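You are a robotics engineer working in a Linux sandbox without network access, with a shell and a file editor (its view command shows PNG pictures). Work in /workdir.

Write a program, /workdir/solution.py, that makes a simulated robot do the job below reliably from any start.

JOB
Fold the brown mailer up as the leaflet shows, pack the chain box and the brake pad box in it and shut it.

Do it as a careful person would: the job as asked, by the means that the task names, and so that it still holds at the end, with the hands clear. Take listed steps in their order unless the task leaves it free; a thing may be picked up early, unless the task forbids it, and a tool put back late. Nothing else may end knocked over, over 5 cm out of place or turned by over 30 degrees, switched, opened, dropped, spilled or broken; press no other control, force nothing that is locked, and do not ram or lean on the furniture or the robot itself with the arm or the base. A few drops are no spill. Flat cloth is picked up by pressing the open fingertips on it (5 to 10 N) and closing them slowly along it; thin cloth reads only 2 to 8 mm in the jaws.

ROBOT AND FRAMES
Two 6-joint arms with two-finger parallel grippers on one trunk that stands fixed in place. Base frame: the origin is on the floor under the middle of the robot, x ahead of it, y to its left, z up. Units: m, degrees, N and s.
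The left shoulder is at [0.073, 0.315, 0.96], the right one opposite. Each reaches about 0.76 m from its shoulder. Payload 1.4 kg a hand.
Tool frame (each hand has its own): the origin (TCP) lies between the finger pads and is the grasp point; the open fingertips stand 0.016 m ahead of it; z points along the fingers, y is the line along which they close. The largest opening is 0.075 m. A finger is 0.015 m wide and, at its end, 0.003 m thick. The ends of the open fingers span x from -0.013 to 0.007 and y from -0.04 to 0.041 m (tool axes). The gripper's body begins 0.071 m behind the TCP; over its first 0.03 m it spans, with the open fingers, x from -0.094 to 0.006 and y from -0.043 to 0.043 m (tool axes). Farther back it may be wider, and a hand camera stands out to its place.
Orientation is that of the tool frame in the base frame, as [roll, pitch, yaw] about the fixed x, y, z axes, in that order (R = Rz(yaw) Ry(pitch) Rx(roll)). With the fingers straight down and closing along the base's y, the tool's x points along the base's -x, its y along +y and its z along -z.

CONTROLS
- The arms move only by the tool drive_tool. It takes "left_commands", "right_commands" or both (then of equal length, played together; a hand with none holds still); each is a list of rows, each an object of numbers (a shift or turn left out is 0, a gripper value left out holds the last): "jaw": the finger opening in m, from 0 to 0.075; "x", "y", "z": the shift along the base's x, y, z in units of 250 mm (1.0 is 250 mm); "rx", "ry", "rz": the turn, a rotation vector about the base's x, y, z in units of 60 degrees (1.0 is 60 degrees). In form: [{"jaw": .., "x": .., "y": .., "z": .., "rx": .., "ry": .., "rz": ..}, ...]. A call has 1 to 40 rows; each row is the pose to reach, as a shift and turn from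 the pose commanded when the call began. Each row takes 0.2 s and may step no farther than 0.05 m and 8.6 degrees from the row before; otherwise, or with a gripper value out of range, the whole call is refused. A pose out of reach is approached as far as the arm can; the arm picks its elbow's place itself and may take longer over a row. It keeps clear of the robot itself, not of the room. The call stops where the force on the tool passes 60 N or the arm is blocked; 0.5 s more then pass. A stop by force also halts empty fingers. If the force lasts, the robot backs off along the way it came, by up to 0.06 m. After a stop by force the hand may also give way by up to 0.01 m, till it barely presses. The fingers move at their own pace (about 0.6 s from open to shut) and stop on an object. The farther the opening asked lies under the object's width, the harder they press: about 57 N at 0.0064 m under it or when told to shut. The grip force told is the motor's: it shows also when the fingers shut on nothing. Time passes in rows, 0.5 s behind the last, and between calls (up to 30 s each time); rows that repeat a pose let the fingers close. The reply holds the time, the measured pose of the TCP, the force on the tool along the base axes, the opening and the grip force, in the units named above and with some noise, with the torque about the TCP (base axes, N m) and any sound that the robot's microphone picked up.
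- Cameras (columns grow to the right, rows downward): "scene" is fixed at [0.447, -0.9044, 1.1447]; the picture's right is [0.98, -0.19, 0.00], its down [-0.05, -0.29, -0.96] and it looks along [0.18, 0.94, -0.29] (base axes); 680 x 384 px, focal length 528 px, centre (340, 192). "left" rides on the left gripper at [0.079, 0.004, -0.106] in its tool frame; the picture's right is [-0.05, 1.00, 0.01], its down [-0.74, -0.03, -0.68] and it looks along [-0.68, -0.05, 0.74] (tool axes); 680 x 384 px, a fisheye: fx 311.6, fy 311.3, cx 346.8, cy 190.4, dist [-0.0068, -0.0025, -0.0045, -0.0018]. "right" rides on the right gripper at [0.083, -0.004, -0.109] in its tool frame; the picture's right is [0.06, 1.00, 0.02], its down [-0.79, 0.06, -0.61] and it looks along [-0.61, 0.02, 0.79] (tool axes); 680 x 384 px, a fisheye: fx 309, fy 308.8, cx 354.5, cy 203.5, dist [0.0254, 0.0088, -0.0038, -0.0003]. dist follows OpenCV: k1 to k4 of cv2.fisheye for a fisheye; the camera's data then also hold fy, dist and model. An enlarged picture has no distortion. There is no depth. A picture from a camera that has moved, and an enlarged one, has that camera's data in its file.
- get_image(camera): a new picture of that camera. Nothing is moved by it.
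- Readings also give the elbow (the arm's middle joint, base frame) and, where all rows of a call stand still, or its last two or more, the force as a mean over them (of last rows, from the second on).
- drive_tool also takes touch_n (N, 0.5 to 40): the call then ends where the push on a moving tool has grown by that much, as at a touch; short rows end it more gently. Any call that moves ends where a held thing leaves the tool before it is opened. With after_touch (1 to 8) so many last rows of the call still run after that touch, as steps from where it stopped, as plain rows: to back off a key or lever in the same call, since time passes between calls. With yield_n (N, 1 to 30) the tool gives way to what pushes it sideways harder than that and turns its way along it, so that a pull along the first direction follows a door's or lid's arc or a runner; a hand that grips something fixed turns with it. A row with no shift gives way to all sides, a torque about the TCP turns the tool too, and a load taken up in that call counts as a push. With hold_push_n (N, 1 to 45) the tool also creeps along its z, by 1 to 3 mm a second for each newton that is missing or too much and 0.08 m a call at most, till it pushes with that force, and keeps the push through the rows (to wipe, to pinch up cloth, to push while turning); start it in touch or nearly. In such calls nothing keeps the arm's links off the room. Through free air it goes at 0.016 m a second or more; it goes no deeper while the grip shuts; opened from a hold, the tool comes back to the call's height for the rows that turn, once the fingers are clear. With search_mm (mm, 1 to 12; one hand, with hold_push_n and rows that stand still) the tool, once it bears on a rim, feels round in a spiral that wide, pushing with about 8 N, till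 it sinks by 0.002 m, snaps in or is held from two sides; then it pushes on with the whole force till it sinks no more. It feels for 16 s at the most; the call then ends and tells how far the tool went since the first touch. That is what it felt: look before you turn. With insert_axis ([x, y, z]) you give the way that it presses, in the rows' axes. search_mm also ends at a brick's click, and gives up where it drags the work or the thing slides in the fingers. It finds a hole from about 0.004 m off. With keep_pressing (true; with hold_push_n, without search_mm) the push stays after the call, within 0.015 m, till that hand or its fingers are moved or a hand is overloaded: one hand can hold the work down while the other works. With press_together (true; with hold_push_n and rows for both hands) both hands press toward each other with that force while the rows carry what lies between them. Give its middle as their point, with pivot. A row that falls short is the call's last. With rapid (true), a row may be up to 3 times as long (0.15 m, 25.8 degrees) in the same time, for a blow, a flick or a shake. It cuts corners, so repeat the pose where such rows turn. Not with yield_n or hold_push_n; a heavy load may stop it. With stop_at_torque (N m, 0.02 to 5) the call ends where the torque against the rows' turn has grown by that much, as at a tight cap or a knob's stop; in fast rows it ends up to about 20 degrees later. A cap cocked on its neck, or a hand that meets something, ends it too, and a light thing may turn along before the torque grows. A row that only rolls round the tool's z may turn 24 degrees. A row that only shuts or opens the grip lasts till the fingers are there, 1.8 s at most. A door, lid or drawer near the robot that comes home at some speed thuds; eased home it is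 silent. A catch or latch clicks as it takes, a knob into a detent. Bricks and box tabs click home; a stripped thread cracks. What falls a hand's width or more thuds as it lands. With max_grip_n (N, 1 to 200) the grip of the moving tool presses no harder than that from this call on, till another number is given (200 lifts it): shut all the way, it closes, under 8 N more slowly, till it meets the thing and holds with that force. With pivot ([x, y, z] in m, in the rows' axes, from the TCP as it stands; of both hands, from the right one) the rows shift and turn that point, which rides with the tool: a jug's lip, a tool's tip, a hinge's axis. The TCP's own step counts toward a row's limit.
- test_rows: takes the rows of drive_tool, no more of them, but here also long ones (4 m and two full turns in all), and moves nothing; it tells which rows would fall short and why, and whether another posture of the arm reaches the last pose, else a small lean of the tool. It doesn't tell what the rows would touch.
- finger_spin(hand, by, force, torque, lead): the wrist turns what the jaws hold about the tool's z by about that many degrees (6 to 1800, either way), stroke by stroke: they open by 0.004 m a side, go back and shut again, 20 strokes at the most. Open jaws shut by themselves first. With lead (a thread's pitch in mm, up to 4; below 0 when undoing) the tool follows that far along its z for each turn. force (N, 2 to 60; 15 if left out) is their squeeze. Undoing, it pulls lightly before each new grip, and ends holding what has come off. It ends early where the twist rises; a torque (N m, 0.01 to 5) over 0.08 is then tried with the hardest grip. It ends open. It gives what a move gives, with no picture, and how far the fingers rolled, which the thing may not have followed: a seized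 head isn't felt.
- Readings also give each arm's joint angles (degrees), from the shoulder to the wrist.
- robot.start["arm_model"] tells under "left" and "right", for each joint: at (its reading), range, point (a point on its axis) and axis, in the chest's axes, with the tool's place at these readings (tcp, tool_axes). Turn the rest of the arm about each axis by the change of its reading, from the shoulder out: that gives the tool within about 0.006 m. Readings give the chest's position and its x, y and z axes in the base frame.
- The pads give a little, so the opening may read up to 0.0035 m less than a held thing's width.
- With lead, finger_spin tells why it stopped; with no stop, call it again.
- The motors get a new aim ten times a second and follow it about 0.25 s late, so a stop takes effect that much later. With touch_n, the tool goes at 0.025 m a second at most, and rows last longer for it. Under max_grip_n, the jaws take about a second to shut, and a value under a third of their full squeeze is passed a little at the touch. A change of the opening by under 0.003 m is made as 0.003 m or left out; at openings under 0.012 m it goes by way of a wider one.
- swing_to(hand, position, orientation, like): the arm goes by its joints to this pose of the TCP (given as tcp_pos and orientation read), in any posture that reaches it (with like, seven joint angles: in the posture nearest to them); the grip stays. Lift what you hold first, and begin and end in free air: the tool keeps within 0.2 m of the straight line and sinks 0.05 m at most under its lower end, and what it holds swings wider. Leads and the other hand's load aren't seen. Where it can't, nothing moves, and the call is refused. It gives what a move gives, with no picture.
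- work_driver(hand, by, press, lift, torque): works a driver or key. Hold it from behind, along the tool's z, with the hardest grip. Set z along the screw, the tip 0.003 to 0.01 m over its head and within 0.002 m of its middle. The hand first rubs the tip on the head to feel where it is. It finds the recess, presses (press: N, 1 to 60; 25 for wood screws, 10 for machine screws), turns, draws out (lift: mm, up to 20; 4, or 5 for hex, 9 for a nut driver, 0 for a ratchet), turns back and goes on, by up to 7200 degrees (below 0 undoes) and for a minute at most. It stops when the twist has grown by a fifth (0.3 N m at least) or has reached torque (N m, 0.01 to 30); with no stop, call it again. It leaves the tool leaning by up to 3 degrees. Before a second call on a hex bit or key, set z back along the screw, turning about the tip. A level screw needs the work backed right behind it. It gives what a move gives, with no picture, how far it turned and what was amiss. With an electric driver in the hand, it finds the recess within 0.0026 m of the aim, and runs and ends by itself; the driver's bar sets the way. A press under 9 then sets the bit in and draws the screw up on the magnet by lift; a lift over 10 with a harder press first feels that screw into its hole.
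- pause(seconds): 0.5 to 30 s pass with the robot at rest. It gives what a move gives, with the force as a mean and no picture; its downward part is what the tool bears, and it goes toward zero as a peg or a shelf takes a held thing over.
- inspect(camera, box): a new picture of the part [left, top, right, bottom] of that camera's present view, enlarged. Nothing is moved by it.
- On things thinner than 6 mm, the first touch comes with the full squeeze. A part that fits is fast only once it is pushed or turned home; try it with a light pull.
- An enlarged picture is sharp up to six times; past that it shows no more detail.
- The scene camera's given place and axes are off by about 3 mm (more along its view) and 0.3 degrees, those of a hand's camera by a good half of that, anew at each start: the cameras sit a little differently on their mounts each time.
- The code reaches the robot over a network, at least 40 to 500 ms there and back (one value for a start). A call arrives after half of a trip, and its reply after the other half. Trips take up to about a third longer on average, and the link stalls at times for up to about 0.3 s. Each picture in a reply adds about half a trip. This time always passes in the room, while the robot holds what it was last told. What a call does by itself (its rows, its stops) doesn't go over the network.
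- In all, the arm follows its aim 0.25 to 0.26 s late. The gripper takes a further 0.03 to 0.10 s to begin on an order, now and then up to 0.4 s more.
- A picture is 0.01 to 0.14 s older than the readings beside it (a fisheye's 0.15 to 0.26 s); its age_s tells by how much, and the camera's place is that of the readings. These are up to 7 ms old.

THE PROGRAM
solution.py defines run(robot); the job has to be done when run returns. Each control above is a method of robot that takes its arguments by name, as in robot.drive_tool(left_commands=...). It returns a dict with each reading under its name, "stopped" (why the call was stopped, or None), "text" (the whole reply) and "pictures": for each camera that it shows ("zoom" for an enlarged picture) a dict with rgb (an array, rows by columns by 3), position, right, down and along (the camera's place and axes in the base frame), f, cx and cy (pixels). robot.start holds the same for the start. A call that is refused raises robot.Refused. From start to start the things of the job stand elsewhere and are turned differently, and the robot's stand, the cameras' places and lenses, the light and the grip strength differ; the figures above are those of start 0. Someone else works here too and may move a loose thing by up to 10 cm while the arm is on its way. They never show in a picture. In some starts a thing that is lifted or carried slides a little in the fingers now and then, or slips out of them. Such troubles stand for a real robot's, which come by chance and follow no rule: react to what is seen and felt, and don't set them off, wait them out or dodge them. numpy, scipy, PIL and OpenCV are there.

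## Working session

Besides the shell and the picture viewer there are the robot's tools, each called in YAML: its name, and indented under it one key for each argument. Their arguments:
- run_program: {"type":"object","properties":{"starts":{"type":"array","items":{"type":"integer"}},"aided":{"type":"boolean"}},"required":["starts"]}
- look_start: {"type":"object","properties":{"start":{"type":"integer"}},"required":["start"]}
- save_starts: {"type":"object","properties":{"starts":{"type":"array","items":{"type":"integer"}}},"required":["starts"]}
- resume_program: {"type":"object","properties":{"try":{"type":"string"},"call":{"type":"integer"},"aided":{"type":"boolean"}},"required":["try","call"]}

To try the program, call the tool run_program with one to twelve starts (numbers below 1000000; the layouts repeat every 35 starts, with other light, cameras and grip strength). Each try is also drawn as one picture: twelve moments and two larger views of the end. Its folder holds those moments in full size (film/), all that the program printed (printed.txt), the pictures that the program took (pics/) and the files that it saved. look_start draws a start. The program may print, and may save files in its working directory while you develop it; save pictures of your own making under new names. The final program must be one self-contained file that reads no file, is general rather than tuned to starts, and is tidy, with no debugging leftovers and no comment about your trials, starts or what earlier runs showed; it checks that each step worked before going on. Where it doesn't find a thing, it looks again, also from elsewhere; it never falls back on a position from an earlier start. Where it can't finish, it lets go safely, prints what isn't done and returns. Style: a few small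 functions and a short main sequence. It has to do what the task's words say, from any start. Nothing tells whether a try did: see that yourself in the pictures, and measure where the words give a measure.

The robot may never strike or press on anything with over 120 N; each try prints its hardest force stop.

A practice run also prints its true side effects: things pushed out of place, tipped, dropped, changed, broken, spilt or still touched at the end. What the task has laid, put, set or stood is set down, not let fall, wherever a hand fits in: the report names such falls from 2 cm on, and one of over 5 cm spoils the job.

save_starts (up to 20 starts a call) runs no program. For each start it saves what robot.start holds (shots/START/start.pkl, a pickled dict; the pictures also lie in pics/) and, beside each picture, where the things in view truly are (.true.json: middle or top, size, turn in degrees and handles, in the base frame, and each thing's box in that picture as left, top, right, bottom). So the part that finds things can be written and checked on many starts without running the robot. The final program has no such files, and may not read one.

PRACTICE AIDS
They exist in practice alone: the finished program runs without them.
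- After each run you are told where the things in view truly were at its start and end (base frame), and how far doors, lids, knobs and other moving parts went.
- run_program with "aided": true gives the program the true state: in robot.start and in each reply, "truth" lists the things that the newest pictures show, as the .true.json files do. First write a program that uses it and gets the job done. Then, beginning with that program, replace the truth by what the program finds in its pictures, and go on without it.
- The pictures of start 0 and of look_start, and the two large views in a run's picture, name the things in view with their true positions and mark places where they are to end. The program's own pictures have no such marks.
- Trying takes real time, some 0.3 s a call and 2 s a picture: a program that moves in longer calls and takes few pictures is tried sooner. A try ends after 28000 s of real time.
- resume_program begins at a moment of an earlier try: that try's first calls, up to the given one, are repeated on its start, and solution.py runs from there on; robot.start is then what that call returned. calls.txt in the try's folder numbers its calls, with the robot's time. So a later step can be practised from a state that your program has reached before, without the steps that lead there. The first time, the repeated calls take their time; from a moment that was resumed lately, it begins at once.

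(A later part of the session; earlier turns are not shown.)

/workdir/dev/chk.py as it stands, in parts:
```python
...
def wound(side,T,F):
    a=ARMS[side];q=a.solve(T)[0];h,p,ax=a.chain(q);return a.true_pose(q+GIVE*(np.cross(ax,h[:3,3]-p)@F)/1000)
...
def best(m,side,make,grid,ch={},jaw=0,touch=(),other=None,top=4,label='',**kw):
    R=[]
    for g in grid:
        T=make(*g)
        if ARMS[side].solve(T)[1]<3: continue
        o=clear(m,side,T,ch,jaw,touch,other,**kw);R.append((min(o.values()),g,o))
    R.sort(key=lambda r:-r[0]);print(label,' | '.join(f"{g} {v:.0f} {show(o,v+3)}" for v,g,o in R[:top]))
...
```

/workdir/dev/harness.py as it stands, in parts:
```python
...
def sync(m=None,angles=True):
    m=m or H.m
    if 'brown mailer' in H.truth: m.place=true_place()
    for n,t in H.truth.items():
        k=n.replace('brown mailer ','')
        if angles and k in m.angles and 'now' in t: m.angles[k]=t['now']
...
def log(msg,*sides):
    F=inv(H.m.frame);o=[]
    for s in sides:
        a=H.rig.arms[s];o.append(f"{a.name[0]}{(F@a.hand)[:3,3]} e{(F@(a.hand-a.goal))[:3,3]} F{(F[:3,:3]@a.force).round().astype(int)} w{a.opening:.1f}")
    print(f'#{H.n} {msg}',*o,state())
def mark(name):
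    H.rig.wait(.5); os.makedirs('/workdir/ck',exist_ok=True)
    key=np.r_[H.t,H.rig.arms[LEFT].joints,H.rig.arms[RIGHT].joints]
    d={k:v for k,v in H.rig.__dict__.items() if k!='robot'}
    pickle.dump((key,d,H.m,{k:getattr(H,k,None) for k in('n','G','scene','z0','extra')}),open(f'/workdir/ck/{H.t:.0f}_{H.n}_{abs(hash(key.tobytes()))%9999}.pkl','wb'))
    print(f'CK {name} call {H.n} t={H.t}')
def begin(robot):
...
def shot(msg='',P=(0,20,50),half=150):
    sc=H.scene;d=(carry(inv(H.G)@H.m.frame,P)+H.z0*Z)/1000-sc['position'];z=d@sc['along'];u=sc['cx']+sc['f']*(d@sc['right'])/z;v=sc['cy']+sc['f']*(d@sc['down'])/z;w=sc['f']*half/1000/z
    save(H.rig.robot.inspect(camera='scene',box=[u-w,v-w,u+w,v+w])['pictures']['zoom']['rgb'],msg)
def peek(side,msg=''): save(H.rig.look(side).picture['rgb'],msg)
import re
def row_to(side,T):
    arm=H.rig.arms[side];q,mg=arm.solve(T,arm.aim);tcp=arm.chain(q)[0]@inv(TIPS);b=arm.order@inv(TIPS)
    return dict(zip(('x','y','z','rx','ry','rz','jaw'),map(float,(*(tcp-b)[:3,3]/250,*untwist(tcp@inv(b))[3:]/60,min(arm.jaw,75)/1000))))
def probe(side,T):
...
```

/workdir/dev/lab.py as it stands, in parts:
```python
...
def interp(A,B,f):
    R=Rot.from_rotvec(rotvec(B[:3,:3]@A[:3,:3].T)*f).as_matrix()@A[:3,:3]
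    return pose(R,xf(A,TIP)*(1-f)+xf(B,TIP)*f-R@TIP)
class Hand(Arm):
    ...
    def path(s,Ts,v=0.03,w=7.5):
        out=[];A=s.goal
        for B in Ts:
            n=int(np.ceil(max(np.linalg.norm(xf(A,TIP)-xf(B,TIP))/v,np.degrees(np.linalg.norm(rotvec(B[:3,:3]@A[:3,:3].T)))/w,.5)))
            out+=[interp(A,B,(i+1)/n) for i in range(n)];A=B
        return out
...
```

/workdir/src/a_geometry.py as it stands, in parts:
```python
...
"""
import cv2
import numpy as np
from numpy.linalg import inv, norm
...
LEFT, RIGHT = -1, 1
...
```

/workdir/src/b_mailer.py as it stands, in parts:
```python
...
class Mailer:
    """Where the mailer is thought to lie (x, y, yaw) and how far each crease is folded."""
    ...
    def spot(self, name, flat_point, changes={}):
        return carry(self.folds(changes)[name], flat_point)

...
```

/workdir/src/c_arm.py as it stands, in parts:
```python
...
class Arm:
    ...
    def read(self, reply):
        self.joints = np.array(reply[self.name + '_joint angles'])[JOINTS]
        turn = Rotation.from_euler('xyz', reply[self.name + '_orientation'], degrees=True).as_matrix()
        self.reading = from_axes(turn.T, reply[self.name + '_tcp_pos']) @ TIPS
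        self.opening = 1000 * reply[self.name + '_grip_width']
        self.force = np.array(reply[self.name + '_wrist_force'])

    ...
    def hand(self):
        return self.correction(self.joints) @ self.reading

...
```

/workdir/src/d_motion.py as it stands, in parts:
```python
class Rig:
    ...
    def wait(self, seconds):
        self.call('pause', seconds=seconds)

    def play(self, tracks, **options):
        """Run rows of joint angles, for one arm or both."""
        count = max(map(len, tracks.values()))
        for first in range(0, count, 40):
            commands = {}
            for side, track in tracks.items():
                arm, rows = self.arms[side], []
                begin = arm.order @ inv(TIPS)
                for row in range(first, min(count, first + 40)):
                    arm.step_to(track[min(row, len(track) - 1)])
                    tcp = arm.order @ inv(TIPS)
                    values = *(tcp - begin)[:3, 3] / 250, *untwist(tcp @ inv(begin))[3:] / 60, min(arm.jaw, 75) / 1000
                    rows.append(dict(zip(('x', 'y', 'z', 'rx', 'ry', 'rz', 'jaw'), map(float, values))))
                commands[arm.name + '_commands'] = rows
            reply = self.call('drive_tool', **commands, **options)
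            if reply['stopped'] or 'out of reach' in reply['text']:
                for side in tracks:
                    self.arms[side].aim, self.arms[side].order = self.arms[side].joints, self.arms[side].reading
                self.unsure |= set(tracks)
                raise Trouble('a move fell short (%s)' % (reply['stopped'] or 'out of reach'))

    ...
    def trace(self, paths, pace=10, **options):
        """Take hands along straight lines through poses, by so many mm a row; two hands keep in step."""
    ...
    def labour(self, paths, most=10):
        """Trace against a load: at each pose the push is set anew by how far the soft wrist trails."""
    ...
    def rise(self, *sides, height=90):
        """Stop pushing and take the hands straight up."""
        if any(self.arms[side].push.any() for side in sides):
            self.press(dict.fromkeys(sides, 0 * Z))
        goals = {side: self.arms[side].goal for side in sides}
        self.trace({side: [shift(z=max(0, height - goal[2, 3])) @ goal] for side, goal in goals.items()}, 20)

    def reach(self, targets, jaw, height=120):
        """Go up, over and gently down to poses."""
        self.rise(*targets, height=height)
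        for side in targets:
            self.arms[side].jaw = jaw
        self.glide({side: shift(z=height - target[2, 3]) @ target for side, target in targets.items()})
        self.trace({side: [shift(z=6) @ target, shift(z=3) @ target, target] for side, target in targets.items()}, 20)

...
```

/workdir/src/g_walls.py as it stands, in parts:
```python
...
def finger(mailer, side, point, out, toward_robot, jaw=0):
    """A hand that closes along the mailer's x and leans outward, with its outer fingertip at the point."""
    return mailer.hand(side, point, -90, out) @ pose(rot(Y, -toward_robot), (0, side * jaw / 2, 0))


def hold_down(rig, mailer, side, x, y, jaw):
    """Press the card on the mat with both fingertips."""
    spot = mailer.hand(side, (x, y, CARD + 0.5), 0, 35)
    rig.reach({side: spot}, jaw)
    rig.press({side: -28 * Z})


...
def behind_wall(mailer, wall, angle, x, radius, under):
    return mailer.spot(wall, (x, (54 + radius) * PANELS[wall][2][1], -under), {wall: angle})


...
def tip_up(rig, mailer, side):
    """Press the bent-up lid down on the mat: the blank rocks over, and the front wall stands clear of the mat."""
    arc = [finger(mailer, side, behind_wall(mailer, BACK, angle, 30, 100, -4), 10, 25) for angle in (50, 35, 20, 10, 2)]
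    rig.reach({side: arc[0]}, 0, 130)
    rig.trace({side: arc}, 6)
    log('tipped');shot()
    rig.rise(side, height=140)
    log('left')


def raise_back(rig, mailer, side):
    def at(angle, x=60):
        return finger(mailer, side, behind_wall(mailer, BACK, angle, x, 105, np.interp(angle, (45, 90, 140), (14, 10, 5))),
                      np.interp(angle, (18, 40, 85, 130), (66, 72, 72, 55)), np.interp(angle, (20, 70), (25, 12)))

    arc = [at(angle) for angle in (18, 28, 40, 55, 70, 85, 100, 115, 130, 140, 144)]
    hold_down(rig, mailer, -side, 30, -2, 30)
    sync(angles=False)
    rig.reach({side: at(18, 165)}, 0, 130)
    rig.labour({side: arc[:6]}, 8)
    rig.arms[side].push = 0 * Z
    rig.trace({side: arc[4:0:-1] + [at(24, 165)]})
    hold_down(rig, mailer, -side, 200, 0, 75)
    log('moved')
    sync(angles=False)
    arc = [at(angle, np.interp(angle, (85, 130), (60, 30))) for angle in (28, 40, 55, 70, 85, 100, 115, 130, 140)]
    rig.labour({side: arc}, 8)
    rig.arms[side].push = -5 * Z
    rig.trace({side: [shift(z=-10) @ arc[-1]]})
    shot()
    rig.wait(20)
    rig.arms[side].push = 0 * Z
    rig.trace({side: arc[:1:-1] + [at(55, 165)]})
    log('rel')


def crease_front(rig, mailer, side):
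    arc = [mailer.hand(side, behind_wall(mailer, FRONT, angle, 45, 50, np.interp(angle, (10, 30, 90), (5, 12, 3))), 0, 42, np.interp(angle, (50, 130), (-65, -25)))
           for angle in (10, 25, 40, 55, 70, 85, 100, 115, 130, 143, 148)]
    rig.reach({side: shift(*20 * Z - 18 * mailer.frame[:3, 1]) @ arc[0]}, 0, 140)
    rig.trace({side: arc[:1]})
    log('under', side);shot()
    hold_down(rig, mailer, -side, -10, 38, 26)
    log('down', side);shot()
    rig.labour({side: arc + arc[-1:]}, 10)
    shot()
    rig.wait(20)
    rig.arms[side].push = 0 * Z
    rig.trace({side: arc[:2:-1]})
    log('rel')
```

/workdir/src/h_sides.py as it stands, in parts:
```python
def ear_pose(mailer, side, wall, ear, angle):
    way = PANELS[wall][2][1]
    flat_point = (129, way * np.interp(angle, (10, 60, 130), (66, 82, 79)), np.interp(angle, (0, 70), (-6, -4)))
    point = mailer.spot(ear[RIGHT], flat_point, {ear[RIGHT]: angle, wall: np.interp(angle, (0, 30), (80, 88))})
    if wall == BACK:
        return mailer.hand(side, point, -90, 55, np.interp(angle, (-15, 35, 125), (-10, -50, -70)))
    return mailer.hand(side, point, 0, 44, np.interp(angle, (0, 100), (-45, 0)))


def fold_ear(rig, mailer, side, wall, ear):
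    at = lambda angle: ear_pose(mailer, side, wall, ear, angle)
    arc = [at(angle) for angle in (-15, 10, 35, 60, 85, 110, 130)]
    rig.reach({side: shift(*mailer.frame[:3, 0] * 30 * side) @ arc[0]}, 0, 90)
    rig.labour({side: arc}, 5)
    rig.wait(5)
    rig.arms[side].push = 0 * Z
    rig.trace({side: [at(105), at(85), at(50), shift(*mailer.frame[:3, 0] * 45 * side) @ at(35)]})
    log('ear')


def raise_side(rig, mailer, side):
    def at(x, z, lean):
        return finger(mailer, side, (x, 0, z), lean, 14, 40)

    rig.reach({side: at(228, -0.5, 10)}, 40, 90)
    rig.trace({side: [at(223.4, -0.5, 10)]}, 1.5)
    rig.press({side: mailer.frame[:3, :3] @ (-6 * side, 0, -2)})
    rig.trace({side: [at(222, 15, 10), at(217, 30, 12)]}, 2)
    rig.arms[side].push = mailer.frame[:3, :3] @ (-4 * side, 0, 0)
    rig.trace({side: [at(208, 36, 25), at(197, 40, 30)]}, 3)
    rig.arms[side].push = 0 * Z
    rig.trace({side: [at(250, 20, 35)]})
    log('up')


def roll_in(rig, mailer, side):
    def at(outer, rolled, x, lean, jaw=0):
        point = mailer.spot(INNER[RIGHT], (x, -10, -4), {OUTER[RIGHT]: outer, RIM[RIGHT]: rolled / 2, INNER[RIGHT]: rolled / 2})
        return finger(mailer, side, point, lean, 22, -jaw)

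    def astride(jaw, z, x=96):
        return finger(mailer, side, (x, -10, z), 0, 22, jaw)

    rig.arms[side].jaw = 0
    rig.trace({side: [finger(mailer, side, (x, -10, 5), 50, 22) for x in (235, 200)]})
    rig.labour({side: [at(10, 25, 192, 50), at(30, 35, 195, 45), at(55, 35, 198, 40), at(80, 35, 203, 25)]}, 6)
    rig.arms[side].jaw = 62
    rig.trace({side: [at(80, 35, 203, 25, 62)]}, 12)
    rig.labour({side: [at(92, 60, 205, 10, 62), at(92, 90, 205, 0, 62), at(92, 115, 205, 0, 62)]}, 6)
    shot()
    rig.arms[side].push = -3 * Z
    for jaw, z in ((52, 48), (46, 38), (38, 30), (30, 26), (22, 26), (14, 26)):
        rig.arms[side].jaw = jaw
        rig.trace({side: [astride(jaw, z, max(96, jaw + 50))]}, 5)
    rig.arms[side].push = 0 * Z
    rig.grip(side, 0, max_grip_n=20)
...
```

run_program:
  starts: [36,71,106]
  aided: true

```text
start 36: the program ran to its end; ended at 161 s after 87 calls; force stops 0; side effects: wm box is still touched; picture: runs/048_start36/film.png
truly, at the start (base frame, m): brown mailer middle [0.404, -0.023, 0.743], turned -88.0 degrees; chain box middle [0.486, 0.253, 0.751], turned 136.0 degrees; brown mailer inside top [0.408, -0.022, 0.744], turned -88.0 degrees; brake pad box middle [0.362, -0.309, 0.75], turned 136.0 degrees; brown mailer left inner wall middle [0.396, 0.171, 0.743], turned to 0.0 degrees (shut 90.0, open 0.0); brown mailer right inner wall middle [0.411, -0.217, 0.743], turned to 0.0 degrees (shut 90.0, open 0.0); brown mailer right wall top middle [0.41, -0.182, 0.743], turned to 0.0 degrees (shut 90.0, open 0.0); brown mailer left wall top middle [0.398, 0.137, 0.743], turned to 0.0 degrees (shut 90.0, open 0.0); brown mailer right front ear middle [0.324, -0.14, 0.743], turned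 to -0.0 degrees (shut 90.0, open 0.0); brown mailer left front ear middle [0.315, 0.088, 0.743], turned to -0.0 degrees (shut 90.0, open 0.0); brown mailer right outer wall middle [0.409, -0.147, 0.743], turned to -0.0 degrees (shut 90.0, open 0.0); brown mailer left outer wall middle [0.399, 0.102, 0.743], turned to -0.0 degrees (shut 90.0, open 0.0)
truly, at the end (base frame, m): brown mailer middle [0.404, -0.022, 0.743], turned -88.0 degrees; chain box middle [0.486, 0.253, 0.751], turned 136.0 degrees; brown mailer inside top [0.408, -0.022, 0.744], turned -88.0 degrees; brake pad box middle [0.362, -0.309, 0.75], turned 136.0 degrees; brown mailer right front ear middle [0.323, -0.123, 0.766], turned to 72.3 degrees (shut 90.0, open 0.0); brown mailer left outer wall middle [0.399, 0.103, 0.743], turned to 0.0 degrees (shut 90.0, open 0.0); brown mailer right outer wall middle [0.409, -0.147, 0.743], turned to 0.0 degrees (shut 90.0, open 0.0); brown mailer right wall top middle [0.41, -0.182, 0.743], turned to -0.0 degrees (shut 90.0, open 0.0); brown mailer back wall middle [0.489, -0.019, 0.743], turned to 0.0 degrees (shut 90.0, open 0.0); brown mailer front wall middle [0.318, -0.026, 0.743], turned to 0.0 degrees (shut 90.0, open 0.0); brown mailer right inner wall middle [0.411, -0.216, 0.743], turned to -0.0 degrees (shut 90.0, open 0.0); brown mailer left back ear middle [0.483, 0.095, 0.743], turned to 0.0 degrees (shut 90.0, open 0.0); brown mailer left front ear middle [0.315, 0.088, 0.743], turned to 0.0 degrees (shut 90.0, open 0.0); brown mailer left wall top middle [0.397, 0.137, 0.743], turned to -0.0 degrees (shut 90.0, open 0.0); brown mailer left inner wall middle [0.396, 0.172, 0.743], turned to -0.0 degrees (shut 90.0, open 0.0); brown mailer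 right back ear middle [0.492, -0.133, 0.743], turned to -0.0 degrees (shut 90.0, open 0.0)
truly, parts that move: brown mailer left inner wall turns from 90 (shut) to 0 (open) degrees: 0 at the start, 0 to 0 on the way, -0 at the end; brown mailer right inner wall turns from 90 (shut) to 0 (open) degrees: 0 at the start, 0 to 0 on the way, -0 at the end; brown mailer right wall top turns from 90 (shut) to 0 (open) degrees: 0 at the start, 0 to 0 on the way, -0 at the end; brown mailer left wall top turns from 90 (shut) to 0 (open) degrees: 0 at the start, 0 to 0 on the way, -0 at the end; brown mailer right front ear turns from 90 (shut) to 0 (open) degrees: -0 at the start, -0 to 122.3 on the way, 72.3 at the end; brown mailer left front ear turns from 90 (shut) to 0 (open) degrees: -0 at the start, -0 to -0 on the way, 0 at the end; brown mailer right outer wall turns from 90 (shut) to 0 (open) degrees: -0 at the start, -0 to -0 on the way, 0 at the end; brown mailer left outer wall turns from 90 (shut) to 0 (open) degrees: -0 at the start, -0 to -0 on the way, 0 at the end
survey 20 [396.3 -25.4 -88.2] res [0.3, 0.67, 0.44] G [-7.7 -1.  -0.2] cpu 6
CK flat call 66 t=99.4
ear 20.9 122.3 72.3

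start 71: the program ran to its end; ended at 159 s after 87 calls; force stops 0; side effects: wm box is still touched; picture: runs/048_start71/film.png
truly, at the start (base frame, m): brown mailer middle [0.404, -0.023, 0.743], turned -88.0 degrees; chain box middle [0.486, 0.253, 0.751], turned 136.0 degrees; brown mailer inside top [0.408, -0.022, 0.744], turned -88.0 degrees; brake pad box middle [0.362, -0.309, 0.75], turned 136.0 degrees; brown mailer right front ear middle [0.324, -0.14, 0.743], turned to -0.0 degrees (shut 90.0, open 0.0); brown mailer right wall top middle [0.41, -0.182, 0.743], turned to 0.0 degrees (shut 90.0, open 0.0); brown mailer right outer wall middle [0.409, -0.147, 0.743], turned to -0.0 degrees (shut 90.0, open 0.0); brown mailer right inner wall middle [0.411, -0.217, 0.743], turned to 0.0 degrees (shut 90.0, open 0.0); brown mailer right back ear middle [0.492, -0.133, 0.743], turned to 0.0 degrees (shut 90.0, open 0.0); brown mailer front wall middle [0.319, -0.026, 0.743], turned to 0.0 degrees (shut 90.0, open 0.0); brown mailer back wall middle [0.489, -0.019, 0.743], turned to -0.0 degrees (shut 90.0, open 0.0); brown mailer right lid wing middle [0.577, -0.121, 0.743], turned to 0.0 degrees (shut 90.0, open 0.0); brown mailer left front ear middle [0.315, 0.088, 0.743], turned to -0.0 degrees (shut 90.0, open 0.0); brown mailer lid middle [0.573, -0.016, 0.743], turned to -0.0 degrees (shut 90.0, open 0.0); brown mailer left outer wall middle [0.399, 0.102, 0.743], turned to -0.0 degrees (shut 90.0, open 0.0); brown mailer left back ear middle [0.483, 0.094, 0.743], turned to 0.0 degrees (shut 90.0, open 0.0)
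truly, at the end (base frame, m): brown mailer middle [0.404, -0.022, 0.743], turned -88.0 degrees; chain box middle [0.486, 0.253, 0.751], turned 136.0 degrees; brown mailer inside top [0.408, -0.022, 0.744], turned -88.0 degrees; brake pad box middle [0.362, -0.309, 0.75], turned 136.0 degrees; brown mailer right front ear middle [0.323, -0.122, 0.766], turned to 73.7 degrees (shut 90.0, open 0.0); brown mailer left outer wall middle [0.399, 0.102, 0.743], turned to 0.0 degrees (shut 90.0, open 0.0); brown mailer right outer wall middle [0.409, -0.147, 0.743], turned to 0.0 degrees (shut 90.0, open 0.0); brown mailer right wall top middle [0.41, -0.182, 0.743], turned to -0.0 degrees (shut 90.0, open 0.0); brown mailer front wall middle [0.319, -0.026, 0.743], turned to 0.0 degrees (shut 90.0, open 0.0); brown mailer back wall middle [0.489, -0.019, 0.743], turned to 0.0 degrees (shut 90.0, open 0.0); brown mailer right inner wall middle [0.411, -0.216, 0.743], turned to -0.0 degrees (shut 90.0, open 0.0); brown mailer left front ear middle [0.315, 0.088, 0.743], turned to 0.0 degrees (shut 90.0, open 0.0); brown mailer left back ear middle [0.483, 0.095, 0.743], turned to 0.0 degrees (shut 90.0, open 0.0); brown mailer left wall top middle [0.397, 0.137, 0.743], turned to -0.0 degrees (shut 90.0, open 0.0); brown mailer left inner wall middle [0.396, 0.172, 0.743], turned to -0.0 degrees (shut 90.0, open 0.0); brown mailer right back ear middle [0.492, -0.133, 0.743], turned to -0.0 degrees (shut 90.0, open 0.0)
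truly, parts that move: brown mailer right front ear turns from 90 (shut) to 0 (open) degrees: -0 at the start, -0 to 124.4 on the way, 73.7 at the end; brown mailer right wall top turns from 90 (shut) to 0 (open) degrees: 0 at the start, 0 to 0 on the way, -0 at the end; brown mailer right outer wall turns from 90 (shut) to 0 (open) degrees: -0 at the start, -0 to -0 on the way, 0 at the end; brown mailer right inner wall turns from 90 (shut) to 0 (open) degrees: 0 at the start, 0 to 0 on the way, -0 at the end; brown mailer right back ear turns from 90 (shut) to 0 (open) degrees: 0 at the start, 0 to 0 on the way, -0 at the end; brown mailer front wall turns from 90 (shut) to 0 (open) degrees: 0 at the start, 0 to 0.2 on the way, 0 at the end; brown mailer back wall turns from 90 (shut) to 0 (open) degrees: -0 at the start, -0 to -0 on the way, 0 at the end; brown mailer right lid wing turns from 90 (shut) to 0 (open) degrees: 0 at the start, 0 to 0 on the way, 0 at the end
survey 20 [395.5 -25.2 -88.1] res [0.42, 0.71, 0.38] G [-8.4 -1.6 -0.1] cpu 6
CK flat call 66 t=97.7
ear 21.4 124.4 73.7

start 106: the program ran to its end; ended at 148 s after 87 calls; force stops 0; side effects: wm box is still touched; picture: runs/048_start106/film.png
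truly, at the start (base frame, m): brown mailer middle [0.404, -0.023, 0.743], turned -88.0 degrees; chain box middle [0.486, 0.253, 0.751], turned 136.0 degrees; brown mailer inside top [0.408, -0.022, 0.744], turned -88.0 degrees; brake pad box middle [0.362, -0.309, 0.75], turned 136.0 degrees; brown mailer right front ear middle [0.324, -0.14, 0.743], turned to -0.0 degrees (shut 90.0, open 0.0); brown mailer right wall top middle [0.41, -0.182, 0.743], turned to 0.0 degrees (shut 90.0, open 0.0); brown mailer right outer wall middle [0.409, -0.147, 0.743], turned to -0.0 degrees (shut 90.0, open 0.0); brown mailer right inner wall middle [0.411, -0.217, 0.743], turned to 0.0 degrees (shut 90.0, open 0.0); brown mailer right back ear middle [0.492, -0.133, 0.743], turned to 0.0 degrees (shut 90.0, open 0.0); brown mailer front wall middle [0.319, -0.026, 0.743], turned to 0.0 degrees (shut 90.0, open 0.0); brown mailer back wall middle [0.489, -0.019, 0.743], turned to -0.0 degrees (shut 90.0, open 0.0); brown mailer right lid wing middle [0.577, -0.121, 0.743], turned to 0.0 degrees (shut 90.0, open 0.0); brown mailer left front ear middle [0.315, 0.088, 0.743], turned to -0.0 degrees (shut 90.0, open 0.0); brown mailer lid middle [0.573, -0.016, 0.743], turned to -0.0 degrees (shut 90.0, open 0.0); brown mailer left outer wall middle [0.399, 0.102, 0.743], turned to -0.0 degrees (shut 90.0, open 0.0); brown mailer left back ear middle [0.483, 0.094, 0.743], turned to 0.0 degrees (shut 90.0, open 0.0)
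truly, at the end (base frame, m): brown mailer middle [0.404, -0.022, 0.743], turned -88.0 degrees; chain box middle [0.486, 0.253, 0.751], turned 136.0 degrees; brown mailer inside top [0.408, -0.022, 0.744], turned -88.0 degrees; brake pad box middle [0.362, -0.309, 0.75], turned 136.0 degrees; brown mailer right front ear middle [0.323, -0.122, 0.766], turned to 73.5 degrees (shut 90.0, open 0.0); brown mailer left outer wall middle [0.399, 0.103, 0.743], turned to 0.0 degrees (shut 90.0, open 0.0); brown mailer right outer wall middle [0.409, -0.147, 0.743], turned to -0.0 degrees (shut 90.0, open 0.0); brown mailer right wall top middle [0.41, -0.182, 0.743], turned to -0.0 degrees (shut 90.0, open 0.0); brown mailer front wall middle [0.319, -0.026, 0.743], turned to 0.2 degrees (shut 90.0, open 0.0); brown mailer back wall middle [0.489, -0.019, 0.743], turned to 0.0 degrees (shut 90.0, open 0.0); brown mailer right inner wall middle [0.411, -0.216, 0.743], turned to 0.0 degrees (shut 90.0, open 0.0); brown mailer left front ear middle [0.315, 0.088, 0.743], turned to 0.0 degrees (shut 90.0, open 0.0); brown mailer left back ear middle [0.483, 0.095, 0.743], turned to 0.0 degrees (shut 90.0, open 0.0); brown mailer left wall top middle [0.397, 0.137, 0.743], turned to -0.0 degrees (shut 90.0, open 0.0); brown mailer left inner wall middle [0.396, 0.172, 0.743], turned to -0.0 degrees (shut 90.0, open 0.0); brown mailer right back ear middle [0.492, -0.133, 0.743], turned to 0.0 degrees (shut 90.0, open 0.0)
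truly, parts that move: brown mailer right front ear turns from 90 (shut) to 0 (open) degrees: -0 at the start, -0 to 124.2 on the way, 73.5 at the end; brown mailer right wall top turns from 90 (shut) to 0 (open) degrees: 0 at the start, 0 to 0 on the way, -0 at the end; brown mailer right outer wall turns from 90 (shut) to 0 (open) degrees: -0 at the start, -0 to -0 on the way, -0 at the end; brown mailer right inner wall turns from 90 (shut) to 0 (open) degrees: 0 at the start, 0 to 0 on the way, 0 at the end; brown mailer right back ear turns from 90 (shut) to 0 (open) degrees: 0 at the start, 0 to 0 on the way, 0 at the end; brown mailer front wall turns from 90 (shut) to 0 (open) degrees: 0 at the start, 0 to 0.9 on the way, 0.2 at the end; brown mailer back wall turns from 90 (shut) to 0 (open) degrees: -0 at the start, -0 to -0 on the way, 0 at the end; brown mailer right lid wing turns from 90 (shut) to 0 (open) degrees: 0 at the start, 0 to 0 on the way, 0 at the end
survey 20 [395.7 -25.6 -88.1] res [0.31, 0.81, 0.46] G [-8.3 -1.8 -0.1] cpu 6
CK flat call 66 t=89.4
ear 21.6 124.2 73.5
```

```bash
cd /workdir
cat > dev/t.py <<'EOF'
from chk import *
from itertools import product
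m=Mailer((410,0,-90));m.angles.update({BACK:85,FRONT:85,WING[1]:25})
H=m.hand(LEFT,(70,0,3.5),0,35);H=wound(LEFT,H,-28*Z)
for wall,ear,way in((BACK,BACK_EAR,1),(FRONT,FRONT_EAR,-1)):
  for a in (70,110,145):
    def mk(c,l,t): return m.hand(1,m.spot(ear[1],(129,way*66,-4),{ear[1]:a}),c,l,t)
    grid=list(product((-90,) if way>0 else (0,),(35,44,55),(-75,-60,-45,-30,-15,0,15,30)))
    best(m,1,mk,grid,{ear[1]:a},0,[ear[1],FLOOR,OUTER[1]],H,top=7,label=f'{wall} {a}',hmin=20)
  m.angles[ear[1]]=83
EOF
cd dev; python t.py
```

```text
back wall 70 (-90, 55, 0) 22 rw:body22 | (-90, 55, -15) 20 rw:body20 | (-90, 55, -30) 17 rw:body17 | (-90, 55, -60) 11 rfe:fing11 | (-90, 55, -45) 10 rw:body10 | (-90, 55, 15) 8 mat8 | (-90, 55, -75) 5 mat5 rfe:fing6 fw:body6
back wall 110 (-90, 55, -60) 7 rfe:fing7 rfe:body8 | (-90, 44, -75) 6 rw:body6 | (-90, 55, -75) 1 fw:body1 fw:fing3 | (-90, 55, -45) 1 rw:body1 rw:fing3 | (-90, 55, 0) -1 rw:body-1 | (-90, 55, 15) -3 rw:body-3 | (-90, 55, -15) -3 rw:body-3
back wall 145 (-90, 55, -75) 4 mat4 fw:body5 | (-90, 55, -60) 0 rw:body0 rw:fing2 | (-90, 44, -75) -2 rw:body-2 | (-90, 55, 15) -7 rw:body-7 bw:fing-7 | (-90, 35, -75) -10 rw:body-10 | (-90, 44, 15) -12 rw:body-12 rw:fing-11 | (-90, 55, -45) -12 rw:body-12
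front wall 70 (0, 55, -45) 11 fw:fing11 | (0, 44, -15) 10 rfe:fing10 | (0, 44, -30) 9 rfe:fing9 | (0, 44, 0) 8 rfe:fing8 | (0, 55, -30) 8 mat8 | (0, 35, 0) 4 rfe:fing4 | (0, 35, -15) 3 rfe:fing3
front wall 110 (0, 44, 0) 11 rfe:fing11 rw:body13 | (0, 44, -15) 6 rfe:fing6 | (0, 35, 0) 5 rfe:fing5 tf:j58 | (0, 35, -15) 3 rfe:fing3 | (0, 55, -15) 1 mat1 riw:cam1 | (0, 44, -30) 1 rfe:fing1 | (0, 55, -30) 1 fw:fing1
front wall 145 (0, 44, 0) 9 rfe:fing9 | (0, 35, 0) 5 tf:j55 rfe:fing6 | (0, 44, 15) 5 rw:j55 rw:body6 | (0, 35, -15) 2 rfe:fing2 | (0, 44, -15) -0 fw:fing-0 | (0, 55, 15) -5 riw:cam-5 | (0, 55, -15) -5 riw:cam-5 fw:fing-2
```

```bash
cd /workdir; cat > dev/t.py <<'EOF'
from chk import *
from itertools import product
m=Mailer((410,0,-90));m.angles.update({BACK:85,FRONT:85,WING[1]:3})
H=m.hand(LEFT,(70,0,3.5),0,35);H=wound(LEFT,H,-28*Z)
for wall,ear,way in((BACK,BACK_EAR,1),):
 for fe in (0,83):
  m.angles[FRONT_EAR[1]]=fe
  for a in (70,110,145):
    def mk(c,l,t): return m.hand(1,m.spot(ear[1],(129,way*66,-4),{ear[1]:a}),c,l,t)
    grid=list(product((-90,-70,-45,-20,0),(35,44,53),(-75,-60,-45,-30,-15,0)))
    best(m,1,mk,grid,{ear[1]:a},0,[ear[1],FLOOR,OUTER[1]],H,top=5,label=f'{fe} {a}',hmin=20)
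EOF
cd dev; python t.py
```

```text
0 70 (-90, 53, -45) 19 rw:body19 rbe:fing20 | (-70, 53, -45) 16 rbe:fing16 mat16 rfe:body18 | (-90, 53, 0) 14 rw:body14 | (-90, 53, -60) 13 rfe:fing13 | (-90, 53, -15) 13 rw:body13
0 110 (-90, 44, -60) 15 rw:body15 | (-90, 53, -45) 15 rw:body15 | (-90, 44, -75) 13 fw:fing13 | (0, 44, -15) 13 rbe:fing13 rw:body15 | (-70, 53, -45) 12 rw:body12 rfe:fing12
0 145 (0, 44, -30) 15 rfe:body15 | (-90, 53, -60) 15 rw:body15 | (-90, 44, -75) 13 rw:body13 rbe:fing15 | (0, 35, -45) 13 fw:body13 rbe:fing14 | (-70, 44, -75) 12 rbe:fing12 rw:body12
83 70 (-90, 53, -45) 19 rw:body19 rfe:fing19 | (-70, 53, -45) 16 rbe:fing16 mat16 | (-90, 53, 0) 14 rw:body14 | (-90, 53, -60) 14 rbe:fing14 | (-90, 53, -15) 13 rw:body13
83 110 (0, 44, -15) 6 rfe:fing6 | (0, 35, -15) 6 rbe:fing6 tf:j56 | (0, 53, -15) 5 rfe:fing5 riw:cam6 mat7 | (-20, 35, -30) 2 rfe:fing2 | (-20, 44, -30) 1 rfe:fing1
83 145 (-20, 35, -45) 6 rfe:fing6 | (-20, 35, -60) 6 arms6 fw:body8 rbe:fing9 | (0, 35, -30) 4 rfe:fing4 tf:j55 rfe:body7 | (-45, 44, -60) 3 rfe:fing3 fw:body5 | (0, 35, -60) 3 rfe:body3 rfe:fing4 arms5
```

```bash
cd /workdir; python - <<'EOF'
import re
s=open('src/g_walls.py').read()
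s=s.replace("""    arc = [finger(mailer, side, behind_wall(mailer, BACK, angle, 30, 100, -4), 10, 25) for angle in (50, 35, 20, 10, 2)]
    rig.reach({side: arc[0]}, 0, 130)
    rig.trace({side: arc}, 6)
    log('tipped');shot()
""","""    arc = [finger(mailer, side, behind_wall(mailer, BACK, angle, 122, 112, -3), 0, 25, 72) for angle in (45, 35, 20, 10, 0)]
    rig.reach({side: arc[0]}, 72, 130)
    rig.trace({side: arc}, 6)
    rig.wait(2)
""").replace("    log('under', side);shot()\n","").replace("    log('down', side);shot()\n","")
a=s.index("    arc = [at(angle, np.interp(angle, (85, 130), (60, 30)))");b=s.index("    shot()\n    rig.wait(20)")
s=s[:a]+"""    arc = [at(angle, np.interp(angle, (85, 130), (60, 30))) for angle in (28, 40, 55, 70, 85, 100, 115, 130, 143, 149)]
    rig.labour({side: arc + arc[-1:]}, 10)
"""+s[b:]
s=s.replace("behind_wall(mailer, BACK, angle, x, 105, np.interp","behind_wall(mailer, BACK, angle, x, np.interp(angle, (115, 143), (105, 70)), np.interp")
open('src/g_walls.py','w').write(s)
s=open('src/h_sides.py').read()
s=s.replace("np.interp(angle, (10, 60, 130), (66, 82, 79))","np.interp(angle, (10, 60, 145), (66, 73, 64))").replace("(80, 88)","(84, 88)").replace("(-15, 35, 125), (-10, -50, -70)","(-15, 35, 145), (-10, -45, -60)").replace("point, -90, 55,","point, -90, 53,")
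s=s.replace("(-15, 10, 35, 60, 85, 110, 130)]","(-15, 10, 35, 60, 85, 110, 130, 146)]").replace("rig.wait(5)","rig.wait(12)").replace("[at(105), at(85)","[at(125), at(105), at(85)")
s=s.replace("[at(208, 36, 25), at(197, 40, 30)]","[at(208, 40, 25), at(187, 48, 38)]").replace("at(250, 20, 35)","at(245, 25, 38)").replace("at(10, 25, 192, 50), at(30, 35, 195, 45), at(55, 35, 198, 40), at(80, 35, 203, 25)","at(10, 40, 190, 50), at(30, 45, 193, 45), at(55, 45, 198, 40), at(75, 45, 203, 25)").replace("at(80, 35, 203, 25, 62)","at(75, 45, 203, 25, 62)").replace("(x, -10, 5), 50, 22) for x in (235, 200)","(x, -10, 8), 50, 22) for x in (235, 200)")
open('src/h_sides.py','w').write(s)
s=open('src/d_motion.py').read()
s=s.replace("""            if reply['stopped'] or 'out of reach' in reply['text']:
""","""            short = [1000 * float(metres) + float(degrees)
                     for metres, degrees in re.findall(r'short by ([\\d.]+) m and ([\\d.]+)', reply['text'])]
            if short:
                self.unsure |= set(tracks)
            if reply['stopped'] or max(short, default=0) > 12:
""")
open('src/d_motion.py','w').write(s)
s=open('src/a_geometry.py').read().replace("import cv2\n","import re\n\nimport cv2\n");open('src/a_geometry.py','w').write(s)
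EOF
grep -h "out of reach" runs/*/printed.txt | cut -c1-250 | sort -u | head -5
cat > solution.py <<'EOF'
import sys;sys.path.insert(0,'/workdir/dev')
from harness import *
def run(robot):
    rig,m=begin(robot);L,R=rig.arms[LEFT],rig.arms[RIGHT];rig.talk=0
    S=lambda:sync(angles=False)
    S();tip_up(rig,m,RIGHT)
    S();crease_front(rig,m,RIGHT)
    rig.rise(RIGHT,height=130);mark('front')
    S();raise_back(rig,m,RIGHT)
    S();hold_down(rig,m,LEFT,70,0,24)
    mark('walls')
    S();fold_ear(rig,m,RIGHT,BACK,BACK_EAR)
    S();fold_ear(rig,m,RIGHT,FRONT,FRONT_EAR)
    mark('ears')
    S();raise_side(rig,m,RIGHT)
    S();roll_in(rig,m,RIGHT)
    mark('rolled')
EOF
python dev/dry.py 91 "(404,-25,-88)"
```

```text
    raise Trouble('a move fell short (%s)' % (reply['stopped'] or 'out of reach'))
    raise Trouble('a place is out of reach for the %s hand' % self.arms[side].name)
  >>#100 right hand out of reach, approached as far as the arm can: row 4 (row 4: the arm would meet the robot's body; short by 0.005 m and 0.0 degrees)
  >>#104 right hand out of reach, approached as far as the arm can: row 1 (row 1: the arm would meet the robot's body; short by 0.01 m and 0.0 degrees)
  >>#105 right hand out of reach, approached as far as the arm can: row 1 (row 1: the arm would meet the other arm; short by 0.009 m and 1.0 degrees)
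run:6/tip_up:70/rise:91 right J3 -15
run:7/crease_front:101/reach:95 right J3 -15
run:7/crease_front:101/reach:98 right J3 -7
run:7/crease_front:101/reach:98 right arms -52
run:7/crease_front:101/reach:99 right platform -6
run:7/crease_front:102/trace:61 right platform -4
run:7/crease_front:104/labour:66 right platform -4
calls 211
```

```bash
cd /workdir; sed -i 's/^    S();tip_up/    rig.trace({LEFT:[m.hand(LEFT,(150,0,140),0,35)]},30)\n    S();tip_up/' solution.py; python dev/dry.py 91 "(404,-25,-88)"
```

```text
run:7/tip_up:70/rise:91 right J3 -15
run:8/crease_front:101/reach:95 right J3 -15
run:8/crease_front:101/reach:98 right J3 -7
run:8/crease_front:101/reach:98 right arms -9
run:8/crease_front:101/reach:99 right platform -6
run:8/crease_front:102/trace:61 right platform -4
run:8/crease_front:104/labour:66 right platform -4
calls 212
```

resume_program:
  try: "036_start1"
  call: 91
  aided: true

```text
start 1: the program crashed; ended at 441 s after 123 calls; force stops 0; side effects: wm box is still touched; wm box right side is still touched; wm box right inner is still touched; picture: runs/049_start1/film.png
truly, at the start (base frame, m): brown mailer middle [0.404, -0.023, 0.743], turned -88.0 degrees; chain box middle [0.486, 0.253, 0.751], turned 136.0 degrees; brown mailer inside top [0.408, -0.022, 0.744], turned -88.0 degrees; brake pad box middle [0.362, -0.309, 0.75], turned 136.0 degrees; brown mailer left front ear middle [0.315, 0.088, 0.743], turned to -0.0 degrees (shut 90.0, open 0.0); brown mailer right front ear middle [0.324, -0.14, 0.743], turned to -0.0 degrees (shut 90.0, open 0.0); brown mailer right wall top middle [0.41, -0.182, 0.743], turned to 0.0 degrees (shut 90.0, open 0.0); brown mailer right inner wall middle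 [0.411, -0.217, 0.743], turned to 0.0 degrees (shut 90.0, open 0.0); brown mailer left outer wall middle [0.399, 0.102, 0.743], turned to -0.0 degrees (shut 90.0, open 0.0); brown mailer right outer wall middle [0.409, -0.147, 0.743], turned to -0.0 degrees (shut 90.0, open 0.0); brown mailer left wall top middle [0.398, 0.137, 0.743], turned to 0.0 degrees (shut 90.0, open 0.0); brown mailer front wall middle [0.319, -0.026, 0.743], turned to 0.0 degrees (shut 90.0, open 0.0); brown mailer left inner wall middle [0.396, 0.171, 0.743], turned to 0.0 degrees (shut 90.0, open 0.0); brown mailer left back ear middle [0.483, 0.094, 0.743], turned to 0.0 degrees (shut 90.0, open 0.0); brown mailer right back ear middle [0.492, -0.133, 0.743], turned to 0.0 degrees (shut 90.0, open 0.0); brown mailer back wall middle [0.489, -0.019, 0.743], turned to -0.0 degrees (shut 90.0, open 0.0)
truly, at the end (base frame, m): brown mailer middle [0.411, -0.024, 0.743], turned -87.0 degrees; chain box middle [0.486, 0.253, 0.751], turned 136.0 degrees; brown mailer inside top [0.415, -0.023, 0.744], turned -87.0 degrees; brake pad box middle [0.362, -0.309, 0.75], turned 136.0 degrees; brown mailer right inner wall middle [0.415, -0.106, 0.78], turned to 121.2 degrees (shut 90.0, open 0.0); brown mailer right outer wall middle [0.416, -0.117, 0.775], turned to 90.2 degrees (shut 90.0, open 0.0); brown mailer right front ear middle [0.38, -0.115, 0.776], turned to 89.7 degrees (shut 90.0, open 0.0); brown mailer right wall top middle [0.415, -0.114, 0.808], turned to 48.8 degrees (shut 90.0, open 0.0); brown mailer left outer wall middle [0.405, 0.101, 0.743], turned to 0.0 degrees (shut 90.0, open 0.0); brown mailer right back ear middle [0.452, -0.112, 0.777], turned to 89.8 degrees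 (shut 90.0, open 0.0); brown mailer left back ear middle [0.466, 0.093, 0.772], turned to -1.1 degrees (shut 90.0, open 0.0); brown mailer left front ear middle [0.342, 0.086, 0.772], turned to -10.7 degrees (shut 90.0, open 0.0); brown mailer left wall top middle [0.403, 0.136, 0.743], turned to -0.2 degrees (shut 90.0, open 0.0); brown mailer front wall middle [0.352, -0.027, 0.774], turned to 80.5 degrees (shut 90.0, open 0.0); brown mailer back wall middle [0.472, -0.021, 0.774], turned to 78.0 degrees (shut 90.0, open 0.0); brown mailer right lid wing middle [0.484, -0.123, 0.858], turned to 24.3 degrees (shut 90.0, open 0.0)
truly, parts that move: brown mailer left front ear turns from 90 (shut) to 0 (open) degrees: -0 at the start, -23.5 to -0 on the way, -10.7 at the end; brown mailer right front ear turns from 90 (shut) to 0 (open) degrees: -0 at the start, -23.5 to 145.6 on the way, 89.7 at the end; brown mailer right wall top turns from 90 (shut) to 0 (open) degrees: 0 at the start, 0 to 66.1 on the way, 48.8 at the end; brown mailer right inner wall turns from 90 (shut) to 0 (open) degrees: 0 at the start, 0 to 121.2 on the way, 121.2 at the end; brown mailer left outer wall turns from 90 (shut) to 0 (open) degrees: -0 at the start, -0 to 3.4 on the way, 0 at the end; brown mailer right outer wall turns from 90 (shut) to 0 (open) degrees: -0 at the start, -0 to 92.8 on the way, 90.2 at the end; brown mailer left wall top turns from 90 (shut) to 0 (open) degrees: 0 at the start, -0.3 to 3.6 on the way, -0.2 at the end; brown mailer front wall turns from 90 (shut) to 0 (open) degrees: 0 at the start, 0 to 144.9 on the way, 80.5 at the end
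resume mismatch 0.0
#98 left M[0.3 5.  0. ] tilt23 bw=22 rlw=12
#121 rel M[ 0.9 -1.1 -1. ] bw=21 fw=86 lfe=-11 rfe=-11 rlw=12
CK front call 123 t=221.4
#143 moved M[2.1 1.9 1. ] lfe=-11 l=1 rlw=25
#157 rel M[-0.1 -1.  -1. ] lbe=-1 lfe=-11 l=1 rbe=-1 rlw=24
CK walls call 163 t=330.6
#176 ear M[ 0. -0. -0.] bw=77 fw=86 lbe=-1 lfe=-11 rbe=85 rfe=-11
#189 ear M[-1.  0. -0.] bw=77 fw=81 lbe=-1 lfe=-11 rbe=85 rfe=87
CK ears call 190 t=396.8
#198 up M[-3.   0.1  1. ] bw=77 fw=81 lbe=-1 lfe=-11 l=1 riw=14 rwt=5
  >>#214 stopped in row 1 (right hand): the held thing left the tool; the commanded pose is now the measured one
Traceback (most recent call last):
  File "solution.py", line 17, in run
    S();roll_in(rig,m,RIGHT)
        ~~~~~~~^^^^^^^^^^^^^
  File "/workdir/src/h_sides.py", line 54, in roll_in
    rig.trace({side: [astride(jaw, z, max(96, jaw + 50))]}, 5)
    ~~~~~~~~~^^^^^^^^^^^^^^^^^^^^^^^^^^^^^^^^^^^^^^^^^^^^^^^^^
  File "/workdir/src/d_motion.py", line 61, in trace
    self.play({side: track[1:] for side, track in tracks.items()}, **options)
    ~~~~~~~~~^^^^^^^^^^^^^^^^^^^^^^^^^^^^^^^^^^^^^^^^^^^^^^^^^^^^^^^^^^^^^^^^
  File "/workdir/src/d_motion.py", line 41, in play
    raise Trouble('a move fell short (%s)' % (reply['stopped'] or 'out of reach'))
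harness.Trouble: a move fell short (stopped in row 1 (right hand): the held thing left the tool; the commanded pose is now the measured one)
```

```bash
cd /workdir; cat > dev/tr <<'EOF'
#!/bin/bash
# tr [first last] : trace lines of the newest run that changed something
d=$(ls -d /workdir/runs/* | tail -1); [ -n "$3" ] && d=/workdir/runs/$3
cut -d' ' -f1,3- $d/trace.txt | grep -v '^#[0-9]* | $' | awk -v a=${1:-0} -v b=${2:-99999} '{n=substr($1,2)+0; if(n>=a&&n<=b)print}'
EOF
chmod +x dev/tr; dev/tr | grep -v '| $'
```

```text
#92 L[-150 -1 139] e[0 -1 -1] w60 R[156 154 66] e[0 0 0] w72 | M[397 -25 -87] rlw=20
#94 R[86 130 129] e[0 -2 -1] w72 | bw=23
#96 R[86 165 6] e[0 -1 3] w72 | M[402 -25 -87] rlw=4 tilt=23
#98 R[88 168 140] e[2 2 0] w72 | rlw=12
#105 L[12 37 8] e[2 0 4] w26 | fw=2 tilt=8
#106 L[3 30 -9] e[-7 -8 -13] p[0 0 -28] w26 R[46 -106 3] e[1 -2 -1] w0 | M[400 -26 -88] bw=21 fw=18 tilt=1
#109 R[47 -105 20] e[2 -5 -5] p[-1 2 1] w0 | fw=29
#110 R[46 -90 38] e[1 1 1] p[-1 3 2] w0 | fw=51
#111 R[44 -74 49] e[-1 4 3] p[-1 3 3] w0 | fw=69
#112 R[43 -61 52] e[-2 3 2] p[-1 3 2] w0 | fw=85
#113 R[40 -45 57] e[-5 5 6] p[-1 3 3] w0 | fw=102
#114 R[41 -34 54] e[-4 3 5] p[0 2 2] w0 | fw=115
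#115 R[42 -22 46] e[-3 3 4] p[0 2 1] w0 | fw=130
#116 R[43 -15 39] e[-2 2 4] p[1 2 1] w0 | fw=139 rfe=-8 lfe=-8
#117 R[43 -13 36] e[-2 2 4] p[2 1 0] w0 | fw=144 rfe=-18 lfe=-18
#118 R[44 -12 34] e[-1 2 3] p[2 1 -1] w0 | rfe=-22 lfe=-22
#121 R[45 -91 37] e[0 0 0] w0 | fw=86 rfe=-11 lfe=-11
#125 L[9 38 120] e[1 -1 0] w26 | M[405 -25 -88] tilt=21
#127 L[-31 -2 4] e[-1 0 1] w30 | M[401 -26 -88] tilt=0
#132 R[63 158 18] e[3 0 -1] w0 | rlw=52
#133 R[61 153 34] e[1 -1 -3] p[-1 0 0] w0 | rlw=50 bw=30
#134 R[61 145 55] e[1 1 -2] p[-1 0 1] w0 | rlw=44 bw=41
#135 R[61 128 76] e[1 2 -3] p[-1 0 1] w0 | rlw=38 l=3 bw=53
#136 R[61 107 93] e[1 4 -2] p[-2 0 2] w0 | rlw=30 bw=66
#137 R[61 81 105] e[1 6 0] p[-2 -1 3] w0 | rlw=25 bw=82 l=-0 tf=-5
#138 R[166 156 29] e[1 0 -1] w0 | bw=34
#142 L[-200 0 4] e[0 0 1] w74 | M[402 -28 -88]
#144 L[-205 -6 -3] e[-3 -8 -7] p[0 0 -28] w74 R[62 155 37] e[2 1 0] w0 | rlw=34 low=3 bw=32 tf=-1 tilt=3
#145 R[59 143 56] e[-1 -1 -1] w0 | rlw=32 bw=39 tilt=5
#146 R[60 127 79] e[0 1 0] w0 | liw=2 lwt=2 bw=44 tilt=8
#147 R[61 106 94] e[1 3 -1] w0 | M[403 -26 -87] rlw=26 bw=58
#148 R[59 76 104] e[-1 1 -1] p[0 -1 1] w0 | bw=80
#149 R[51 47 109] e[1 1 2] p[0 -1 1] w0 | l=2 bw=100 lbe=-2
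#150 R[39 14 102] e[-1 -4 1] p[-1 -2 1] w0 | M[402 -28 -88] liw=0 rlw=25 lwt=-0 l=4 low=0 bw=114 tilt=0
#151 R[27 1 77] e[-3 -3 5] p[0 -1 0] w0 | bw=126
#152 R[27 2 55] e[-3 1 6] p[0 -1 0] w0 | bw=136
#153 R[27 0 51] e[-3 3 8] p[1 -1 -2] w0 | l=5 bw=139 rbe=-4
#154 R[28 -1 49] e[-2 1 6] p[1 -2 -3] w0 | rbe=-6 lbe=-6
#156 R[29 -2 47] e[-1 0 4] p[1 -2 -3] w0 | bw=142 rbe=-13 lbe=-13
#157 R[166 127 79] e[1 0 0] w0 | rbe=-1 lbe=-1 l=1
#160 L[-72 -1 117] e[-2 -1 -3] w24 | bw=84
#168 R[130 58 13] e[1 3 0] w0 | rbe=12
#169 R[126 39 17] e[0 2 -1] w0 | rbe=36
#170 R[115 23 20] e[1 0 -2] p[0 -1 0] w0 | rbe=58
#171 R[100 16 19] e[1 0 0] p[0 -1 1] w0 | rbe=79
#172 R[81 15 16] e[-1 -1 -1] p[-1 -1 1] w0 | rbe=104
#173 R[67 19 14] e[-3 -2 0] p[0 -1 1] w0 | rbe=125 bw=79
#174 R[58 27 12] e[-2 -1 0] p[0 -1 1] w0 | rbe=141 bw=77
#176 R[170 38 17] e[-1 1 0] w0 | rbe=85
#181 R[129 -56 14] e[-1 -1 1] w0 | rfe=0
#182 R[127 -43 15] e[1 -5 -3] p[0 1 0] w0 | rfe=21
#183 R[115 -14 25] e[1 10 4] p[0 2 1] w0 | rfe=66
#184 R[101 -17 19] e[2 -1 -1] p[-1 0 0] w0 | rfe=82
#185 R[81 -13 16] e[-1 3 0] p[-1 0 0] w0 | rfe=109 fw=84
#186 R[68 -22 14] e[-1 -1 0] p[-1 0 0] w0 | rfe=131
#187 R[59 -28 13] e[-2 0 0] p[-1 0 0] w0 | rfe=146
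#188 | fw=82
#189 R[169 -38 15] e[-2 -1 -2] w0 | rfe=87
#196 R[197 -1 32] e[-1 -1 -2] p[-6 0 -2] w41 | riw=8 rwt=9 row=3
#197 L[-80 -10 -7] e[-10 -10 -10] p[0 0 -28] w24 R[181 1 58] e[9 1 -2] p[-4 0 0] w41 | M[402 -25 -87] riw=36 rwt=11 row=-0
#198 R[229 -1 38] e[0 -1 1] w40 | riw=14 rwt=5
#199 L[-77 -9 -6] e[-10 -10 -10] p[0 0 -28] w24 R[200 -11 5] e[0 -1 -3] w0 | riw=18 rwt=8 row=2
#200 R[185 -9 31] e[2 1 -2] w0 | riw=26 rwt=13 row=10
#201 R[167 -11 64] e[2 -1 -2] w0 | riw=23 row=31
#202 R[129 -9 96] e[-1 1 0] p[-1 0 1] w0 | row=59
#203 R[93 -8 108] e[0 2 1] p[-1 0 1] w0 | rwt=11 row=79
#204 R[119 -11 98] e[-2 -1 5] p[-1 -1 1] w62 | rbe=86
#205 R[86 -11 91] e[2 -1 1] p[-1 -1 1] w61 | riw=33 rwt=19 row=93 rfe=106 rbe=101
#206 R[74 -11 75] e[-1 -1 1] p[-1 0 1] w61 | rwt=47 riw=35
#207 R[73 -10 55] e[-3 0 1] p[-1 0 1] w62 | rwt=66 riw=40 rfe=105
#209 R[76 -10 46] e[-1 0 -2] p[0 0 -3] w52 | riw=55 rfe=93 row=90 rbe=97
#210 R[74 -11 37] e[1 -1 -1] p[0 0 -3] w46 | riw=69 rwt=64 rfe=89 rbe=92
#211 R[78 -10 29] e[1 0 -1] p[0 0 -3] w36 | riw=85 rwt=60
#212 R[81 -11 25] e[0 -1 -1] p[0 0 -3] w30 | riw=101 rwt=53 rbe=90
#213 R[85 -11 25] e[0 -1 -1] p[0 0 -3] w22 | riw=112 rwt=50
#214 L[-67 1 3] e[0 0 -1] p[0 0 -28] w24 R[87 -10 25] e[-2 0 -1] p[0 0 -3] w15 | riw=121
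```

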